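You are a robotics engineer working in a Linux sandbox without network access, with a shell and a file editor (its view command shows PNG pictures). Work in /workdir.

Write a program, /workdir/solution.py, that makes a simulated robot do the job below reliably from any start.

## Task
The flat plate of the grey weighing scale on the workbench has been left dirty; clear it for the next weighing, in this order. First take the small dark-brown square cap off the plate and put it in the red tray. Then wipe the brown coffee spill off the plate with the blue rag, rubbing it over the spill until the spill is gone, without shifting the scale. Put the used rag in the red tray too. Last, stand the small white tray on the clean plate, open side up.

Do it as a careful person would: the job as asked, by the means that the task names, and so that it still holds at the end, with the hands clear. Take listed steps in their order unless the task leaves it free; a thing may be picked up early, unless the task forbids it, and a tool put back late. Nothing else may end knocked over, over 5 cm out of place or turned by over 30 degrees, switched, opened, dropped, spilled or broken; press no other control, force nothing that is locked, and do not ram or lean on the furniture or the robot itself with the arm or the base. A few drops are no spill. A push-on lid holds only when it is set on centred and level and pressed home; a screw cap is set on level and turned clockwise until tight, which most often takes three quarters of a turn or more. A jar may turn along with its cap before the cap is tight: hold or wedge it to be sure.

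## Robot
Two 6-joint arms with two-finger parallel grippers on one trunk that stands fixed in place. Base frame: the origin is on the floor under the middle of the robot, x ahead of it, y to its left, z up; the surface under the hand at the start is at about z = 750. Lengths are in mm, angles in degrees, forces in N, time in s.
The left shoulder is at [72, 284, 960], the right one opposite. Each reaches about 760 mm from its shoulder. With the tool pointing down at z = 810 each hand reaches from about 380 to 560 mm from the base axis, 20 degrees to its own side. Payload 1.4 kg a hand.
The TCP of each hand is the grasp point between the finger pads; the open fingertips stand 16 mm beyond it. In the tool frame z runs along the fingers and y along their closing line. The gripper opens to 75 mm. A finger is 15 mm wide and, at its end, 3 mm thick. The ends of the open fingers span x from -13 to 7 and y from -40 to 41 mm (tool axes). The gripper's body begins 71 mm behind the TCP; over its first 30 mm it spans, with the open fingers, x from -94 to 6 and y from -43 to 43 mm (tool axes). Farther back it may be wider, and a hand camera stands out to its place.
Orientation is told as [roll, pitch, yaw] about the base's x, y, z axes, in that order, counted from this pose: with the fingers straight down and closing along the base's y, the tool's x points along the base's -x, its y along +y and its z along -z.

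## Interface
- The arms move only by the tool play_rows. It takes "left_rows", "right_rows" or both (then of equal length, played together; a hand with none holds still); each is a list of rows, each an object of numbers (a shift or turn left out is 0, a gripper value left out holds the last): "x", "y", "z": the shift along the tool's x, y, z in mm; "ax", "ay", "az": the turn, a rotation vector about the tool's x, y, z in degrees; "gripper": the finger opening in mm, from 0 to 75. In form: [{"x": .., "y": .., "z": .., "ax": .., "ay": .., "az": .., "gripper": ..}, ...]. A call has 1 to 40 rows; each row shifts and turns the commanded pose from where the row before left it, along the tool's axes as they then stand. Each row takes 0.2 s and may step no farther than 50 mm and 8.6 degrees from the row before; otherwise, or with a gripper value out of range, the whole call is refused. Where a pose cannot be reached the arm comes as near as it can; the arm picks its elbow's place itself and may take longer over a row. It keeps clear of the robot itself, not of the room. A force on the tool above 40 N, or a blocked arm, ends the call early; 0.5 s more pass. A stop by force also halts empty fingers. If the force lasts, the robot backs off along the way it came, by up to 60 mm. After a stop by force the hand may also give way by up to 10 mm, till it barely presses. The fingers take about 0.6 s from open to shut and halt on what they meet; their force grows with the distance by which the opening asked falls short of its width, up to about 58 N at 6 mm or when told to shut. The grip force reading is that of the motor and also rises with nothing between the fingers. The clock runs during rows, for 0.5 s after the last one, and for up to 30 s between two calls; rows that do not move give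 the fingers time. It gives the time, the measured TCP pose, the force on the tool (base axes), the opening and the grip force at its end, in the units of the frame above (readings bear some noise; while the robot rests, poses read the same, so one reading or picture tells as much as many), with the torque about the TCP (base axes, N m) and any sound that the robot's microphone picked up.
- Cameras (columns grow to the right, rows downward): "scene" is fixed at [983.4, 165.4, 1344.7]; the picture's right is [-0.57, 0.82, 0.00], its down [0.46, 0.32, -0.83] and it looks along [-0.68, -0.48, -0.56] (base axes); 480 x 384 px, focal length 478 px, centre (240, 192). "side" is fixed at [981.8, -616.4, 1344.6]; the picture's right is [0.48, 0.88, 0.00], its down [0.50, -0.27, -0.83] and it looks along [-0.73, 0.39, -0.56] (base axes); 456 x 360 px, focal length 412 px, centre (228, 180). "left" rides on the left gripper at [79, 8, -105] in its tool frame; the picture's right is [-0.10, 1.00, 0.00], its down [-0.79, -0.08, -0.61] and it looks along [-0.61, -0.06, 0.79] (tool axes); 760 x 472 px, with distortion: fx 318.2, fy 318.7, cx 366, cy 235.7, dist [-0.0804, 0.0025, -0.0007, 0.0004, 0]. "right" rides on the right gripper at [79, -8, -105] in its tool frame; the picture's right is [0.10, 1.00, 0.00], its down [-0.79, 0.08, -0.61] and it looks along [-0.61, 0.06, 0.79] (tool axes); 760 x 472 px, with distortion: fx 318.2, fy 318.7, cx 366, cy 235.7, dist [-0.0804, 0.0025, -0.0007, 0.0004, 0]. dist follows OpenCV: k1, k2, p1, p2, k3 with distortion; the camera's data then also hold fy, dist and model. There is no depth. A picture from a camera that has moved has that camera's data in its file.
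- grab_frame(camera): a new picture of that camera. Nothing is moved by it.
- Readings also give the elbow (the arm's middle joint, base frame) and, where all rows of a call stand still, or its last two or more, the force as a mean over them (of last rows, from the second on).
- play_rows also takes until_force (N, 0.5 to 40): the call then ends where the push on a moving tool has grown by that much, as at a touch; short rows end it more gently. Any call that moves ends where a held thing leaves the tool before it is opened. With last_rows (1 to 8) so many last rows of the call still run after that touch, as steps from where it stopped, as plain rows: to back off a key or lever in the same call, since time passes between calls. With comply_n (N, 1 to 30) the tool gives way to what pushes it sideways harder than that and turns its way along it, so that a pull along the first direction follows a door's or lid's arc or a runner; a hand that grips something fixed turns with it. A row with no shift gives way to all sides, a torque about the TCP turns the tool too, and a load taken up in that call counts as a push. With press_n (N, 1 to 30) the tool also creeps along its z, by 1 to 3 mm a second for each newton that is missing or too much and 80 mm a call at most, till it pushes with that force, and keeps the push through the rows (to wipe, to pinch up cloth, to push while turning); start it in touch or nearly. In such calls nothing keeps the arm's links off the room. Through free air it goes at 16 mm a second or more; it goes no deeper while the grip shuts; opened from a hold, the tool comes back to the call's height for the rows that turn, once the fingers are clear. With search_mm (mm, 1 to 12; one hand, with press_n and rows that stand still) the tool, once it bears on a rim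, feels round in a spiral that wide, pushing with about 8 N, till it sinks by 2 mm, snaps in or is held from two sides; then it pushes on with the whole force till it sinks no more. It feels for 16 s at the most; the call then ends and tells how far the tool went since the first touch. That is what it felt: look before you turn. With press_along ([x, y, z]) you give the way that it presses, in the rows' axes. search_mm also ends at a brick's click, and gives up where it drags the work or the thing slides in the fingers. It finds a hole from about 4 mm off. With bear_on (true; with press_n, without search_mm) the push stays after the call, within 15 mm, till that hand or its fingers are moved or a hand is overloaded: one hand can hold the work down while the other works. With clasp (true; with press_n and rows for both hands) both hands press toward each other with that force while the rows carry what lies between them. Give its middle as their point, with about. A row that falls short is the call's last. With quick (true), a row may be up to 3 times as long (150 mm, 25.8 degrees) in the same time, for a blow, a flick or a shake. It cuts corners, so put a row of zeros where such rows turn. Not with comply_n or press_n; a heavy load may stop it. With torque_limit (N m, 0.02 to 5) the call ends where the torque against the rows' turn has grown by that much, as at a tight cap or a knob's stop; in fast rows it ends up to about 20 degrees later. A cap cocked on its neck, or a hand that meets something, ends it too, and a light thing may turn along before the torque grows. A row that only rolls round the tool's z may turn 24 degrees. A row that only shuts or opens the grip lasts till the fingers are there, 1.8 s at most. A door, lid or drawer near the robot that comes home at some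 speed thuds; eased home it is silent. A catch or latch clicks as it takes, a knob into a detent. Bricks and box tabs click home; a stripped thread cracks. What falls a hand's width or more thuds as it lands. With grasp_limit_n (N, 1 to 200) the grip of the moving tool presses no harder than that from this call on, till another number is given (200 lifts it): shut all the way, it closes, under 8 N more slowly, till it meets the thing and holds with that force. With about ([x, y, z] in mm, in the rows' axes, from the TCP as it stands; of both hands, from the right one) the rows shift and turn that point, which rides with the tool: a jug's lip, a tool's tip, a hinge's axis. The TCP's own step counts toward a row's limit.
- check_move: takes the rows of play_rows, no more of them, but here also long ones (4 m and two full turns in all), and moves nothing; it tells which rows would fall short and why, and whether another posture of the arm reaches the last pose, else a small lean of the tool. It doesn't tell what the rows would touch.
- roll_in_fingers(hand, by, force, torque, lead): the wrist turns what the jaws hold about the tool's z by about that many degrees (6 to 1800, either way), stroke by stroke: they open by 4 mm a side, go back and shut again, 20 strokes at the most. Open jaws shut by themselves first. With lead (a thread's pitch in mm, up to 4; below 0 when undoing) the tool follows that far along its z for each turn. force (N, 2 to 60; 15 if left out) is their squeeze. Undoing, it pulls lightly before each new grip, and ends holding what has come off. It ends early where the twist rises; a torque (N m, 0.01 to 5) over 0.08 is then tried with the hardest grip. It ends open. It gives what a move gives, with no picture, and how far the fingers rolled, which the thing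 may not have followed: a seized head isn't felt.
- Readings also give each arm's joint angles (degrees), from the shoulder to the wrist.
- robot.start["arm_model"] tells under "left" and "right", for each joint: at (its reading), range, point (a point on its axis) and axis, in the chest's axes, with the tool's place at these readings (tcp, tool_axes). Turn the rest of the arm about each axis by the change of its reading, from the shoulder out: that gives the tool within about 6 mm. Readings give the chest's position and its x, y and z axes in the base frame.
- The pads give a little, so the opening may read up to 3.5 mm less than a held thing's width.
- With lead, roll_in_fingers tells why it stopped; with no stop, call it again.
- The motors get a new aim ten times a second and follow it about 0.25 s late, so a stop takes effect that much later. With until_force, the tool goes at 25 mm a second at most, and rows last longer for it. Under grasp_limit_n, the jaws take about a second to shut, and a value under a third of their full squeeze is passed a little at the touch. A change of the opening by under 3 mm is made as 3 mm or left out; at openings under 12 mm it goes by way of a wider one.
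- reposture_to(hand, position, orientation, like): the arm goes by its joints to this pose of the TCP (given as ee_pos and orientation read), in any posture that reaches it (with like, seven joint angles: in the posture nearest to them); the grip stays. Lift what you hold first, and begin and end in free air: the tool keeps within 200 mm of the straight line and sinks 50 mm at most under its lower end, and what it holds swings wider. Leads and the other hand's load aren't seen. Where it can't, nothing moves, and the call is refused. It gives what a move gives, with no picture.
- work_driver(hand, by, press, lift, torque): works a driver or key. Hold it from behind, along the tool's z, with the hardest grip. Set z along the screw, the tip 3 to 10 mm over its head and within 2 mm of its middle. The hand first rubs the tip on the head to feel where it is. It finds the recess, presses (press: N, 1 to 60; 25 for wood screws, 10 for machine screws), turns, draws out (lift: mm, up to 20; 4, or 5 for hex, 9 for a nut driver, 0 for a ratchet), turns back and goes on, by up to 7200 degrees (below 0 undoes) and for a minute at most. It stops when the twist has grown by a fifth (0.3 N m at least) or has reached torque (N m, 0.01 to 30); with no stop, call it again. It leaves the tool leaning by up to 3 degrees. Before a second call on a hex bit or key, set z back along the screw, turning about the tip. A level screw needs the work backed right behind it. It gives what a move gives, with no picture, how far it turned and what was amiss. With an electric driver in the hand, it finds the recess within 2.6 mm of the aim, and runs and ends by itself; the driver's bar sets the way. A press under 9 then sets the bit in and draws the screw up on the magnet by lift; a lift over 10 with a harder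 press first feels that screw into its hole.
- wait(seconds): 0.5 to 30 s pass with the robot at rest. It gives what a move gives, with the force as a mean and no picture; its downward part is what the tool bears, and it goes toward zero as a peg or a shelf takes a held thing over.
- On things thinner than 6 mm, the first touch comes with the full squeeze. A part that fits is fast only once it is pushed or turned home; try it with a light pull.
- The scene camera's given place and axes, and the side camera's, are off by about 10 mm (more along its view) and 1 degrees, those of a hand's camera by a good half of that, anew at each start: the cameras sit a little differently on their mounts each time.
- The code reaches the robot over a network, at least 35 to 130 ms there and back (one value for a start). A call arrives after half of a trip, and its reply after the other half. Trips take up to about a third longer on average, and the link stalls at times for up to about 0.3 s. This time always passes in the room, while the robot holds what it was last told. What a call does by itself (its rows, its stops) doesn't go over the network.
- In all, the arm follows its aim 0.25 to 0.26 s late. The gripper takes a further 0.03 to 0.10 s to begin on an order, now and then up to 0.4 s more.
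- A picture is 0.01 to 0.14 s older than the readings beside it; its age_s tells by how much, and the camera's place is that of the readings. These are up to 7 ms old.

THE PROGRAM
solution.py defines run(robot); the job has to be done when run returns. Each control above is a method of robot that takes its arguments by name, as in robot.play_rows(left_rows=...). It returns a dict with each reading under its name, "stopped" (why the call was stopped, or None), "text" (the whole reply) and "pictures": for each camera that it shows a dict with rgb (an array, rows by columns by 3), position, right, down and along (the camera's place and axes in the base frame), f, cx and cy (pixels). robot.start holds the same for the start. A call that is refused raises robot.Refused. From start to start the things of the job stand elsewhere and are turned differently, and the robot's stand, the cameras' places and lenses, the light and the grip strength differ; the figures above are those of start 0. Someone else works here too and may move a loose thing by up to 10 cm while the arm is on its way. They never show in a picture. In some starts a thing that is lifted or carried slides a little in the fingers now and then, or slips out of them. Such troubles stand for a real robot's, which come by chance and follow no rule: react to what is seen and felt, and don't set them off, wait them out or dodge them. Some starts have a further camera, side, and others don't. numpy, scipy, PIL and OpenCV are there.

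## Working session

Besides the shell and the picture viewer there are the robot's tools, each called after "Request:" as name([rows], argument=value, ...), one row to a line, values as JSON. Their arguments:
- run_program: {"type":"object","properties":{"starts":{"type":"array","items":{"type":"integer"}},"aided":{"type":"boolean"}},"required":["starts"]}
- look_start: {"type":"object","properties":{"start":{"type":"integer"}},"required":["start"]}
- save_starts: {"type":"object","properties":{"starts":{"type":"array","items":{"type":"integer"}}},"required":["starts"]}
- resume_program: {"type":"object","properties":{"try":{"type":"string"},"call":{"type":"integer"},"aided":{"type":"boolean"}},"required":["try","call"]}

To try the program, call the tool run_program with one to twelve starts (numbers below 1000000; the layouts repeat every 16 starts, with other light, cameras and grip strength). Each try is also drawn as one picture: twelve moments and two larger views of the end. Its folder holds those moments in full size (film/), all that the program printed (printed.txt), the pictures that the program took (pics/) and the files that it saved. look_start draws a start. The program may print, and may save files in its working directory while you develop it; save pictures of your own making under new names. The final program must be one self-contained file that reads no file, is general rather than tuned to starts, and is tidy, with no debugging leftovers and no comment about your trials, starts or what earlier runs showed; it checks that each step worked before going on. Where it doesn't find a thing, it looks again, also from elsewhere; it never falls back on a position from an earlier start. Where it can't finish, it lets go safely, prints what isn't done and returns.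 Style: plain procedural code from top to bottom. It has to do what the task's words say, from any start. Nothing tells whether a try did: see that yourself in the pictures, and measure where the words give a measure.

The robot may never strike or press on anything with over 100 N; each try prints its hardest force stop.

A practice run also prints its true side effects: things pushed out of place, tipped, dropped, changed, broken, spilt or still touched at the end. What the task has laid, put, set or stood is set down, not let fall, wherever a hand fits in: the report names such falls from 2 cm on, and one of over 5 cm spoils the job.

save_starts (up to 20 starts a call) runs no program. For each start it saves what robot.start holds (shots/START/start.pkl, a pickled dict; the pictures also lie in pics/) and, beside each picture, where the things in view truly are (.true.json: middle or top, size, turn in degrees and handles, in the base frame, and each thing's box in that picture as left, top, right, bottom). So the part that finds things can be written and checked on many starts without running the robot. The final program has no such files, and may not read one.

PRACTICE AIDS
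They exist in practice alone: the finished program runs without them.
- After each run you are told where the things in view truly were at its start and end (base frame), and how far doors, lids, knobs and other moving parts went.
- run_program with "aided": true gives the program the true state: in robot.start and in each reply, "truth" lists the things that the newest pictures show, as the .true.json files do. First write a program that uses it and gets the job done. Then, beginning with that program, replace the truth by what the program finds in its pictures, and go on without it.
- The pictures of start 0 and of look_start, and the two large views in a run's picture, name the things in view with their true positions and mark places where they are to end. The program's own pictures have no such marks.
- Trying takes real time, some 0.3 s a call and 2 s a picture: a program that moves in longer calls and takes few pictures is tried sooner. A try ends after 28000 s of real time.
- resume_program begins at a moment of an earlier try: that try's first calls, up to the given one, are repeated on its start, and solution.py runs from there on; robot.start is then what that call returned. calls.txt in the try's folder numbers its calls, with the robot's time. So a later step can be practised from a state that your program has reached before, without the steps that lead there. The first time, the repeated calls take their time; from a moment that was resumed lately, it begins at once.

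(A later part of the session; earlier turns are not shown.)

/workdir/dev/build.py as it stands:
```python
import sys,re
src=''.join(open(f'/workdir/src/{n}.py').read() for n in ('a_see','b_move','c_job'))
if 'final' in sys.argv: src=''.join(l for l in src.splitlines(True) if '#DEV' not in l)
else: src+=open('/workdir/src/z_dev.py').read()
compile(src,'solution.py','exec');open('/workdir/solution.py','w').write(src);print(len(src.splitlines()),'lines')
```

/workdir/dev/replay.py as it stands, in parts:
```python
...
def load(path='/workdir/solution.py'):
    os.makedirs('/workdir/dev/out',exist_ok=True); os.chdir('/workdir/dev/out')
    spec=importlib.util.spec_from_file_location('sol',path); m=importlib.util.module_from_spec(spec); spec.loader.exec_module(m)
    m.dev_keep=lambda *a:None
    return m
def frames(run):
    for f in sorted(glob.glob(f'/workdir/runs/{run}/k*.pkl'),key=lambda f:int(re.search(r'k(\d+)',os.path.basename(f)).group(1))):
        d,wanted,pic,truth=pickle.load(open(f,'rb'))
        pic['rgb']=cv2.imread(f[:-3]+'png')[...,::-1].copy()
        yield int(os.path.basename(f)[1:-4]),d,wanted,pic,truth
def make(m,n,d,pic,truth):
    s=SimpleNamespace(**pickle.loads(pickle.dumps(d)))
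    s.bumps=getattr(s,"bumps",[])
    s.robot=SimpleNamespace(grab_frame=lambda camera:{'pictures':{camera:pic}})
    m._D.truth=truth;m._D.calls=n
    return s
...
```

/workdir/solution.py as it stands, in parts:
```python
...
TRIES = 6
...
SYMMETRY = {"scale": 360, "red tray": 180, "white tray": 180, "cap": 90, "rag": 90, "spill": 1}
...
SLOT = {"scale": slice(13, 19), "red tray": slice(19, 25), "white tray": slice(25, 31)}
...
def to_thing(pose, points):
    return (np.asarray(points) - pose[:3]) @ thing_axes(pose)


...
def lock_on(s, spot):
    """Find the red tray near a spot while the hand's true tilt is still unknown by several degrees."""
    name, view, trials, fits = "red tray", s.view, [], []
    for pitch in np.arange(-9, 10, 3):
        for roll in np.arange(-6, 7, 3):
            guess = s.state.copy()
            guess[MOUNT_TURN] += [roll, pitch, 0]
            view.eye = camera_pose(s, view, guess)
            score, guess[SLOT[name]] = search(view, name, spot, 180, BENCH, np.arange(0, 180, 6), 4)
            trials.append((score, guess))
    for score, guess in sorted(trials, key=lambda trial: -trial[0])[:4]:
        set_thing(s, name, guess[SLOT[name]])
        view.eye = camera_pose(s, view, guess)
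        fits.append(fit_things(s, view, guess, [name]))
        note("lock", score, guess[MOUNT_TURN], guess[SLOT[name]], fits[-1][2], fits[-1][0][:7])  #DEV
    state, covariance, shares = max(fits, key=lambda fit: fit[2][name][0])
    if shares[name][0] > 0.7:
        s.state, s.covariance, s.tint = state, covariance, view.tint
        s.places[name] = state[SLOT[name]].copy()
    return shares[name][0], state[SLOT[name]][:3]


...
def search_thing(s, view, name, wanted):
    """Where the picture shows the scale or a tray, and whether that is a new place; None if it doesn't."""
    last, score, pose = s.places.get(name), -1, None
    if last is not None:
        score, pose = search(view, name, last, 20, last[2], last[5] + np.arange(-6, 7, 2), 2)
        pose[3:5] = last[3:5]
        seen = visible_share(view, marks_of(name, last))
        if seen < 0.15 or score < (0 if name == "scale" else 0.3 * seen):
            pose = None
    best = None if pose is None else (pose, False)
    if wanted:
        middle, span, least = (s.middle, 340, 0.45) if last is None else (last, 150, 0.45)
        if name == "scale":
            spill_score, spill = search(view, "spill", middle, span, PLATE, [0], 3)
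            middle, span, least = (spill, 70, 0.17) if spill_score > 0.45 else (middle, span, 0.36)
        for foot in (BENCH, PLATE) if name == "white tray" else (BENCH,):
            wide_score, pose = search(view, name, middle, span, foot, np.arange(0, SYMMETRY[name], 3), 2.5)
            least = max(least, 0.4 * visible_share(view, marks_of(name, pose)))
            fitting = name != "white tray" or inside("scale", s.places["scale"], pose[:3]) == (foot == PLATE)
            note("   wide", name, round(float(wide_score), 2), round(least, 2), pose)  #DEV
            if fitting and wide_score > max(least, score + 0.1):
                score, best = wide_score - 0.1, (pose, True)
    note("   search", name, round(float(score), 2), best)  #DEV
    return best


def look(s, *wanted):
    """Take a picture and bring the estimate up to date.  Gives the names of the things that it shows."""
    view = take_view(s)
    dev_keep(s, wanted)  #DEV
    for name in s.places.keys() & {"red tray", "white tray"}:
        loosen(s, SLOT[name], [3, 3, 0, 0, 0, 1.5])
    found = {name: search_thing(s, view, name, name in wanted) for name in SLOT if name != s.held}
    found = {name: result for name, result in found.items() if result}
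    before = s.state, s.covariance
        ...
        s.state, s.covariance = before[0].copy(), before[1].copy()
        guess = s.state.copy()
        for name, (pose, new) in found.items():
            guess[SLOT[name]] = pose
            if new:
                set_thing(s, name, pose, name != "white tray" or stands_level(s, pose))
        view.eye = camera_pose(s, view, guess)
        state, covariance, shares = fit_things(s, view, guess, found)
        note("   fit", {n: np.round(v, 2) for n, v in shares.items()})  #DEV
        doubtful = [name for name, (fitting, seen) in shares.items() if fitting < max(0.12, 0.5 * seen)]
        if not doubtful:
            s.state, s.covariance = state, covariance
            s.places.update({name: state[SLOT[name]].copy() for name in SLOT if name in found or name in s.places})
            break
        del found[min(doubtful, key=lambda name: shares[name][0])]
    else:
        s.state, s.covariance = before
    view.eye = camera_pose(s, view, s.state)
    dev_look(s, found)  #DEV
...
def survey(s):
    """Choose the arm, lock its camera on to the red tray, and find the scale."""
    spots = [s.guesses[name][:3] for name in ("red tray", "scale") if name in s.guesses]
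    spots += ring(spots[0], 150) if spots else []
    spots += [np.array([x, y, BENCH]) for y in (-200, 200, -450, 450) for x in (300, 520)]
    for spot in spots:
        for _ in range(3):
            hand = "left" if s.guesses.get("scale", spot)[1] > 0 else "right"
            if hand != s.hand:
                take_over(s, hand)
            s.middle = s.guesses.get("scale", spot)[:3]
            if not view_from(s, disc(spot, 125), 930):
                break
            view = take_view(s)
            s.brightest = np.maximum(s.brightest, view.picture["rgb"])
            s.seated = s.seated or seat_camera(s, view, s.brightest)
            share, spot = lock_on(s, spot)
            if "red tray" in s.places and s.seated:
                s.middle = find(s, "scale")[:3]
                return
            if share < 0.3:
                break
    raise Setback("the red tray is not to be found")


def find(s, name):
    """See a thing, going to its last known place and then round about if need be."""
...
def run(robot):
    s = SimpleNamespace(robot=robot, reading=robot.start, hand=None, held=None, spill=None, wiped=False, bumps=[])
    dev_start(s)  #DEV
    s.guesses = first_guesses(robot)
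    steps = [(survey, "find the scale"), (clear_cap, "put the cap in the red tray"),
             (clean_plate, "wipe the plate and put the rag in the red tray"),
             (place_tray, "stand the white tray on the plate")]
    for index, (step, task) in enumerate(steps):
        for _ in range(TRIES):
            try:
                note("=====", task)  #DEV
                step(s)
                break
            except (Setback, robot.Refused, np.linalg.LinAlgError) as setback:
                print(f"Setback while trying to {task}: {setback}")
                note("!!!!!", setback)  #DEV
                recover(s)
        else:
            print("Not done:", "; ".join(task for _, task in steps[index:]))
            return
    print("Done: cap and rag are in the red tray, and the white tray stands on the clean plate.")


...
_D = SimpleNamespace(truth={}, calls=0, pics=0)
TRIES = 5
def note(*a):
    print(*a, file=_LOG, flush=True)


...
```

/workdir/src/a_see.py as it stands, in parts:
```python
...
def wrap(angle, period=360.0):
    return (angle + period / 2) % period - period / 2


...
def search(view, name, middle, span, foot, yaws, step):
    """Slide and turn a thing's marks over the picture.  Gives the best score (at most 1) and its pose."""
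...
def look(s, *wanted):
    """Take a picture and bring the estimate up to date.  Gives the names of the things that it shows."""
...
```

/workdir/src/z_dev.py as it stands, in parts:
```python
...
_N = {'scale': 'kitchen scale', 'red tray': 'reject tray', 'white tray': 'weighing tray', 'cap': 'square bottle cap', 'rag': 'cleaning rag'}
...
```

View /workdir/dev/t.png

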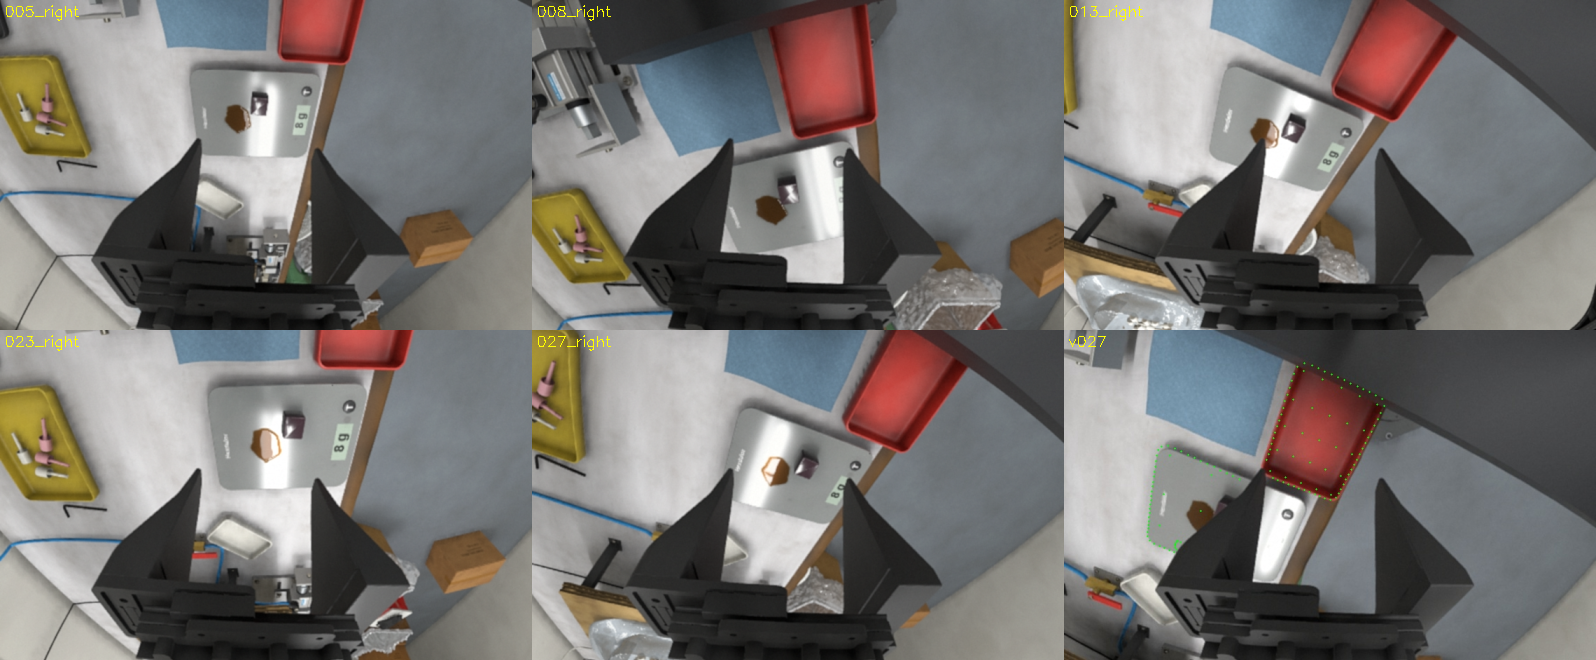

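```bash
cd /workdir && cat > dev/firstlock.py <<'E'
import glob,re,os
for f in sorted(glob.glob('/workdir/runs/01[5-9]*/log.txt')+glob.glob('/workdir/runs/02*/log.txt')):
    L=open(f).read().split('===== put the cap')[0].split('\n')
    locks=[l for l in L if l.startswith('lock')]
    if not locks: continue
    sh=[tuple(round(float(x),2) for x in re.findall(r'float64\((.*?)\)',l)) for l in locks]
    last=max(sh[-4:])
    wide=[l.split('[')[0].strip() for l in L if 'wide scale' in l]
    fit=[re.sub(r'array|\s','',l) for l in L if l.startswith('   fit')]
    sc=[re.search(r'err.*?yaw \S+',l)[0] for l in L if l.startswith('       scale') and 'err' in l]
    rel=[re.search(r'rel \[.*?\]',l)[0] for l in L if l.startswith('       red') and 'rel' in l]
    print(f.split('/')[-2],len(locks)//4,last,wide,fit[-1:],sc[-1:],rel[-1:])
E
python3 dev/firstlock.py | sed 's/  */ /g'; head -5 runs/021_start18/calls.txt | cut -c1-300; cat runs/021_start18/pics/005_right.json
```

```text
015_start10 1 (0.84, 0.85) ['wide scale 0.5 0.4'] ["fit{'scale':([0.6,0.7]),'redtray':([0.8,0.8])}"] ['err [ 5.4 -0.5 0. ] yaw -0.8'] ['rel [-0.3 0.3 -0.5]']
015_start11 1 (0.84, 0.84) ['wide scale 0.44 0.42'] ["fit{'scale':([0.6,0.7]),'redtray':([0.8,0.8])}"] ['err [ 12.2 -14.5 0. ] yaw -0.5'] ['rel [ 0.4 -0.3 -0.4]']
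015_start12 1 (1.0, 1.0) ['wide scale 0.41 0.41'] ["fit{'scale':([0.5,0.7]),'redtray':([1.,1.])}"] ['err [ 6.2 8.8 -0.2] yaw 0.1'] ['rel [1. 2.6 1. ]']
015_start7 1 (0.98, 1.0) ['wide scale 0.6 0.39'] ["fit{'scale':([0.6,0.7]),'redtray':([1.,1.])}"] ['err [14.8 3. 0.1] yaw 3.2'] ['rel [ 0.6 0.3 -0.1]']
015_start8 1 (0.79, 0.79) ['wide scale 0.74 0.56'] ["fit{'scale':([0.8,0.9]),'redtray':([0.8,0.8])}"] ['err [ 5.6 2.3 -0. ] yaw -0.1'] ['rel [1.6 1.5 0.3]']
015_start9 1 (0.9, 0.9) ['wide scale 0.34 0.27'] ["fit{'scale':([0.3,0.4]),'redtray':([0.9,0.9])}"] ['err [-3.9 5.8 0.1] yaw 2.4'] ['rel [ 0.3 -0.2 -0.2]']
016_start13 1 (0.82, 0.82) ['wide scale 0.7 0.49'] ["fit{'scale':([0.8,0.8]),'redtray':([0.8,0.8])}"] ['err [-1.6 -6. 0.1] yaw -2.0'] ['rel [-0.1 1. -0.7]']
016_start14 1 (1.0, 1.0) ['wide scale 0.36 0.37', 'wide scale 0.61 0.45'] ["fit{'scale':([0.6,0.7]),'redtray':([0.7,0.7])}"] ['err [ 5.9 -3.7 0.1] yaw -1.0'] ['rel [-0.3 -0.5 -0.9]']
016_start17 1 (0.84, 0.9) ['wide scale 0.12 0.25', 'wide scale 0.29 0.25'] ["fit{'scale':([0.4,0.4]),'redtray':([0.8,0.9])}"] ['err [11. -0.2 0. ] yaw -0.5'] ['rel [ 1.1 -1.5 0. ]']
016_start18 1 (0.71, 0.71) ['wide scale 0.22 0.25', 'wide scale 0.63 0.6'] ["fit{'scale':([1.,1.])}"] ['err [ 2.8 -1.9 -0. ] yaw -0.8'] []
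016_start20 1 (0.85, 0.85) ['wide scale 0.4 0.32'] ["fit{'scale':([0.4,0.5]),'redtray':([0.8,0.8])}"] ['err [-5.1 -0.5 0. ] yaw 0.6'] ['rel [ 0.8 -0.5 -0.3]']
016_start27 1 (0.97, 1.0) ['wide scale 0.61 0.39'] ["fit{'scale':([0.6,0.7]),'redtray':([0.9,1.])}"] ['err [18.1 5. 0.1] yaw 3.1'] ['rel [ 0.7 -0.4 -0.2]']
017_start27 1 (0.71, 0.74) ['wide scale 0.79 0.36'] ["fit{'scale':([0.8,0.9]),'redtray':([0.7,0.7])}"] ['err [0.9 6. 0.1] yaw -0.0'] ['rel [-0.2 0.7 -0.9]']
017_start34 12 (0.71, 0.71) ['wide scale 0.58 0.36'] ["fit{'scale':([0.6,0.7]),'redtray':([0.7,0.7])}"] ['err [11.7 4.7 0. ] yaw 4.4'] ['rel [ 0.8 -0.7 -0.4]']
017_start49 1 (0.85, 0.92) ['wide scale 0.13 0.36', 'wide scale 0.19 0.17'] ["fit{'scale':([0.3,0.4]),'redtray':([0.8,0.9])}"] ['err [11.1 -1.2 0. ] yaw -1.8'] ['rel [ 1.6 -2.5 -0. ]']
017_start65 1 (0.9, 0.95) ['wide scale 0.16 0.36', 'wide scale 0.16 0.17', 'wide scale 0.18 0.17'] ["fit{'scale':([0.2,0.3]),'redtray':([0.5,0.5])}"] ['err [22.3 39. 0. ] yaw -91.6'] ['rel [-47.4 314.1 -0. ]']
017_start7 1 (0.95, 0.97) ['wide scale 0.51 0.36'] ["fit{'scale':([0.5,0.6]),'redtray':([1.,1.])}"] ['err [-0.3 4. 0.1] yaw 1.9'] ['rel [-0. -0.6 -0.2]']
019_start16 1 (1.0, 1.0) ['wide scale 0.39 0.36'] ["fit{'scale':([0.6,0.7]),'redtray':([1.,1.])}"] ['err [ 4.2 6.2 -0.1] yaw 1.3'] ['rel [0.7 0.4 0.2]']
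019_start19 1 (0.71, 0.73) ['wide scale 0.7 0.37'] ["fit{'scale':([0.8,0.9]),'redtray':([0.7,0.7])}"] ['err [-1.9 3.6 0.1] yaw 1.7'] ['rel [-0.3 0.4 -1.2]']
019_start21 1 (0.95, 1.0) ['wide scale 0.61 0.36'] ["fit{'scale':([0.6,0.7]),'redtray':([0.9,1.])}"] ['err [3.2 1.2 0.1] yaw 1.4'] ['rel [ 0.3 0.3 -0.2]']
019_start23 1 (1.0, 1.0) ['wide scale 0.54 0.28'] ["fit{'scale':([0.6,0.7]),'redtray':([1.,1.])}"] ['err [ 0.3 9.9 -0.1] yaw 1.1'] ['rel [1.3 2.1 0.5]']
019_start24 1 (0.79, 0.79) ['wide scale 0.73 0.36'] ["fit{'scale':([0.8,0.8]),'redtray':([0.8,0.8])}"] ['err [ 0.3 -0.9 0.1] yaw 0.2'] ['rel [ 0.1 -0.2 -0.7]']
019_start25 1 (0.76, 0.76) ['wide scale 0.54 0.29'] ["fit{'scale':([0.6,0.7]),'redtray':([0.8,0.8])}"] ['err [-0.7 2.6 0.1] yaw 2.5'] ['rel [ 0.4 -0.7 -0.7]']
019_start33 1 (0.82, 0.94) ['wide scale 0.15 0.36', 'wide scale 0.16 0.17', 'wide scale 0.24 0.17'] ["fit{'scale':([0.2,0.2]),'redtray':([0.5,0.5])}"] ['err [7.4 2.1 0. ] yaw -0.2'] ['rel [ 2.1 -6.1 0. ]']
019_start34 11 (0.71, 0.71) ['wide scale 0.62 0.36'] ["fit{'scale':([0.7,0.7]),'redtray':([0.6,0.7])}"] ['err [ 8. -2.1 0.1] yaw 3.6'] ['rel [ 0.1 -0. -0.4]']
019_start50 3 (0.71, 0.71) ['wide scale 0.65 0.36'] ["fit{'scale':([0.7,0.7]),'redtray':([0.7,0.7])}"] ['err [ 6.5 -3.5 0.1] yaw 2.9'] ['rel [ 0. -0.1 -0.4]']
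019_start81 1 (0.9, 0.9) ['wide scale 0.13 0.36', 'wide scale 0.13 0.17', 'wide scale 0.11 0.17', 'wide scale 0.14 0.17', 'wide scale 0.34 0.2'] ["fit{'scale':([0.4,0.4]),'redtray':([0.8,0.8])}"] ['err [ 2.6 -0.7 -0. ] yaw -0.3'] ['rel [ 1.2 -1.8 0.1]']
021_start17 1 (0.73, 0.79) ['wide scale 0.21 0.36', 'wide scale 0.36 0.22'] ["fit{'scale':([0.4,0.4]),'redtray':([0.8,0.8])}"] ['err [8. 1.5 0. ] yaw -1.7'] ['rel [ 0.7 -2. -0.1]']
021_start18 6 (0.76, 0.95) ['wide scale 0.2 0.17'] ["fit{'scale':([0.2,0.4]),'redtray':([0.7,0.9])}"] ['err [ 80.2 -27.2 -0. ] yaw -90.8'] ['rel [-64.8 308. 0.2]']
021_start3 1 (0.74, 0.76) ['wide scale 0.71 0.36'] ["fit{'scale':([0.8,0.9]),'redtray':([0.7,0.7])}"] ['err [-1.7 5.8 0.1] yaw 2.0'] ['rel [-0.2 0.1 -0.7]']
021_start4 1 (0.73, 0.73) ['wide scale 0.27 0.2'] ["fit{'scale':([0.4,0.4]),'redtray':([0.8,0.8])}"] ['err [-2.8 -1.8 -0. ] yaw 1.4'] ['rel [ 1. -2.3 -0. ]']
021_start5 1 (1.0, 1.0) ['wide scale 0.35 0.22'] ["fit{'scale':([0.4,0.5]),'redtray':([1.,1.])}"] ['err [ 0.9 -2.1 0. ] yaw 0.7'] ['rel [ 0.7 -1.3 -0.3]']
021_start6 1 (0.92, 0.92) ['wide scale 0.32 0.2'] ["fit{'scale':([0.4,0.5]),'redtray':([0.9,0.9])}"] ['err [ 0.8 -10.5 -0. ] yaw -1.0'] ['rel [-0.3 -4.8 -0.3]']
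1 2.9 s check_move
2 5.1 s play_rows
3 6.5 s play_rows
4 6.6 s grab_frame
5 7.2 s check_move
{"position": [221.9, -338.7, 1132.8], "right": [-0.1086, 0.9941, 0.0068], "down": [0.7856, 0.0816, 0.6133], "along": [0.6092, 0.072, -0.7898], "f": 318.2, "cx": 366.0, "cy": 235.7, "fy": 318.7, "dist": [-0.0804, 0.0025, -0.0007, 0.0004, 0], "model": "radial", "age_s": 0.103}
```

```bash
cd /workdir && cat > dev/shares.py <<'E'
# exact fit shares of scale and red tray in the kept looks, against whether the scale was placed right
import sys;sys.path.insert(0,'/workdir/dev')
from replay import *
m=load();m.dev_look=lambda *a:None
for run in sys.argv[1:]:
    out=[]
    for i,(n,d,w,pic,truth) in enumerate(frames(run)):
        if i>7: break
        s=make(m,n,d,pic,truth);log=[];m.note=lambda *a:log.append(a)
        if len(s.state)!=34: break
        f=m.look(s,*w)
        fits=[l[1] for l in log if l[0].strip()=='fit']
        if 'scale' in f:
            e=m.wrap(s.places['scale'][5]-truth[m._N['scale']]['yaw'])
            out.append(('!' if abs(e)>10 else '')+' '.join(f"{k[0]}{v[0]:.2f}/{v[1]:.2f}" for k,v in fits[-1].items()))
    print(run,' | '.join(out))
E
python3 dev/build.py; time python3 dev/shares.py 017_start49 017_start65 019_start33 019_start81 021_start17 021_start18 019_start34 019_start50 021_start4 021_start5 021_start6 019_start16
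```

```text
1423 lines
017_start49 s0.31/0.36 r0.85/0.92 | s0.31/0.36 r0.89/0.92 | s0.31/0.36 r0.89/0.92 | s0.31/0.36 r0.87/0.90 | s0.26/0.34 r0.29/0.29 | s0.26/0.29 | s0.21/0.27
017_start65 !s0.25/0.33 r0.53/0.53 | !s0.25/0.33 r0.52/0.53 | !s0.25/0.33 r0.52/0.53 | !s0.25/0.33 r0.53/0.53 | !s0.20/0.26 r0.26/0.26 | !s0.17/0.23 r0.32/0.32
019_start33 s0.23/0.24 r0.53/0.53 | s0.23/0.24 r0.53/0.53 | s0.23/0.24 r0.53/0.53 | s0.23/0.38 | s0.22/0.39 | s0.21/0.26 r0.23/0.23
019_start81 s0.38/0.41 r0.81/0.81 | s0.38/0.41 r0.81/0.81 | s0.38/0.41 r0.81/0.81 | s0.38/0.41 r0.81/0.81
021_start17 s0.41/0.42 r0.82/0.82 | s0.39/0.42 r0.82/0.82 | s0.40/0.42 r0.82/0.82 | s0.39/0.41 r0.82/0.82 | s0.24/0.34 r0.37/0.37 | s0.20/0.25 r0.18/0.18 | s0.19/0.24 r0.35/0.35
021_start18 !s0.22/0.39 r0.71/0.95 | !s0.23/0.38 r0.68/0.95 | !s0.24/0.39 r0.65/0.95
019_start34 s0.70/0.73 r0.63/0.66 | s0.70/0.73 r0.63/0.66 | s0.70/0.73 r0.63/0.66 | s0.70/0.73 r0.61/0.66 | s0.81/0.83 r0.23/0.23 | s0.69/0.74 r0.31/0.31 | s0.59/0.64 r0.32/0.32 | s0.80/0.83 r0.34/0.34
019_start50 s0.71/0.74 r0.66/0.68 | s0.71/0.74 r0.66/0.68 | s0.71/0.74 r0.66/0.68 | s0.71/0.74 r0.68/0.68 | s0.79/0.82 r0.31/0.31 | s0.75/0.79 r0.31/0.31 | s0.69/0.73 r0.34/0.34 | s0.85/0.88 r0.32/0.32
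021_start4 s0.39/0.42 r0.76/0.76 | s0.39/0.42 r0.76/0.76 | s0.39/0.42 r0.74/0.76 | s0.45/0.54 r0.45/0.45 | s0.46/0.55 r0.45/0.45 | s0.69/0.87 | s0.76/0.85 | s0.70/0.78
021_start5 s0.42/0.45 r1.00/1.00 | s0.41/0.45 r1.00/1.00 | s0.42/0.45 r1.00/1.00 | s0.39/0.44 r1.00/1.00 | s0.61/0.66 r0.35/0.35 | s0.58/0.64 r0.42/0.42 | s0.45/0.50 r0.40/0.40 | s0.65/0.69 r0.47/0.47
021_start6 s0.38/0.46 r0.94/0.95 | s0.36/0.46 r0.95/0.95 | s0.37/0.46 r0.95/0.95 | s0.39/0.46 r0.95/0.95 | s0.75/0.78 r0.53/0.53 | s0.59/0.61 r0.65/0.65 | s0.49/0.53 r0.48/0.50 | s0.58/0.64 r0.56/0.56
019_start16 s0.59/0.73 r1.00/1.00 | s0.61/0.73 r1.00/1.00 | s0.60/0.73 r1.00/1.00 | s0.62/0.69 r0.39/0.39 | s0.63/0.69 r0.39/0.39 | s0.69/0.74 r0.68/0.74 | s0.58/0.62 r0.63/0.74 | s0.53/0.56 r0.55/0.60
real	1m13.211s
user	1m11.205s
sys	0m0.352s
```

```bash
cd /workdir && python3 - <<'E'
import sys; sys.path.insert(0,'dev'); from ed import *
sub(A,'''    state, covariance, shares = max(fits, key=lambda fit: fit[2][name][0])
    if shares[name][0] > 0.7:
''','''    state, covariance, shares = max(fits, key=lambda fit: np.dot(fit[2][name], (3, -2)))
    fitting, seen = shares[name]
    if fitting > max(0.55, 0.85 * seen):
''')
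sub(A,'''    return shares[name][0], state[SLOT[name]][:3]''','''    return fitting, state[SLOT[name]][:3]''')
sub(A,'''            middle, span, least = (spill, 70, 0.17) if spill_score > 0.45 else (middle, span, 0.36)
''','''            middle, span = (spill, 70) if spill_score > 0.45 else (middle, span)
            least = 0.17 if last is None else 0.36
''')
sub(A,'''        doubtful = [name for name, (fitting, seen) in shares.items() if fitting < max(0.12, 0.5 * seen)]
''','''        doubtful = [name for name, (_, new) in found.items() if not convincing(name, new, *shares[name])]
''')
sub(A,'''def look(s, *wanted):''','''def convincing(name, new, fitting, seen):
    """Whether enough of an outline fits.  One corner of the scale does not tell which way it stands."""
    return fitting >= (max(0.33, 0.78 * seen) if new and name == "scale" else max(0.12, 0.5 * seen))


def look(s, *wanted):''')
sub(A,'''note("   fit", {n: np.round(v, 2) for n, v in shares.items()})''','''note("   fit", {n: "%.2f/%.2f" % v for n, v in shares.items()})''')
sub(A,'''guess[SLOT[name]], fits[-1][2], fits[-1][0][:7])''','''guess[SLOT[name]], "%.2f/%.2f" % fits[-1][2][name], fits[-1][0][:7])''')
sub(C,'''    """Choose the arm, lock its camera on to the red tray, and find the scale."""
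''','''    """Start afresh: choose the arm, lock its camera on to the red tray, and find the scale."""
    s.hand, s.guesses = None, s.guesses | s.places
''')
sub(C,'''hand=None, held=None, spill=None, wiped=False, bumps=[])''','''places={}, held=None, spill=None, wiped=False, bumps=[])''')
sub(C,'''        for _ in range(TRIES):
            try:
                note("=====", task)  #DEV
''','''        for attempt in range(TRIES):
            try:
                note("=====", task)  #DEV
                if index > 0 and (attempt == 3 or "scale" not in s.places):
                    survey(s)
''')
E
cat > dev/only_survey.py <<'E'


def clear_cap(s):
    for name in ("red tray", "cap"):
        find(s, name)
    o = []
    sc = _D.truth[_N['scale']]
    for name in ("scale", "red tray", "cap"):
        t, pose = _D.truth[_N[name]], s.places[name]
        rel = to_thing(s.places['scale'], pose[:3]) - to_thing(np.r_[sc['centre'][:2], 750, 0, 0, sc['yaw']], np.r_[t['centre'][:2], 750])
        o.append(f"{name} {rel[:2] if name != 'scale' else pose[:2] - t['centre'][:2]} {wrap(pose[5] - t['yaw'], SYMMETRY[name]):.1f}")
    note("RESULT", _D.calls, *o)


def clean_plate(s): pass
def place_tray(s): pass
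E
python3 dev/build.py && cat dev/only_survey.py >> solution.py
```

```text
1433 lines
```

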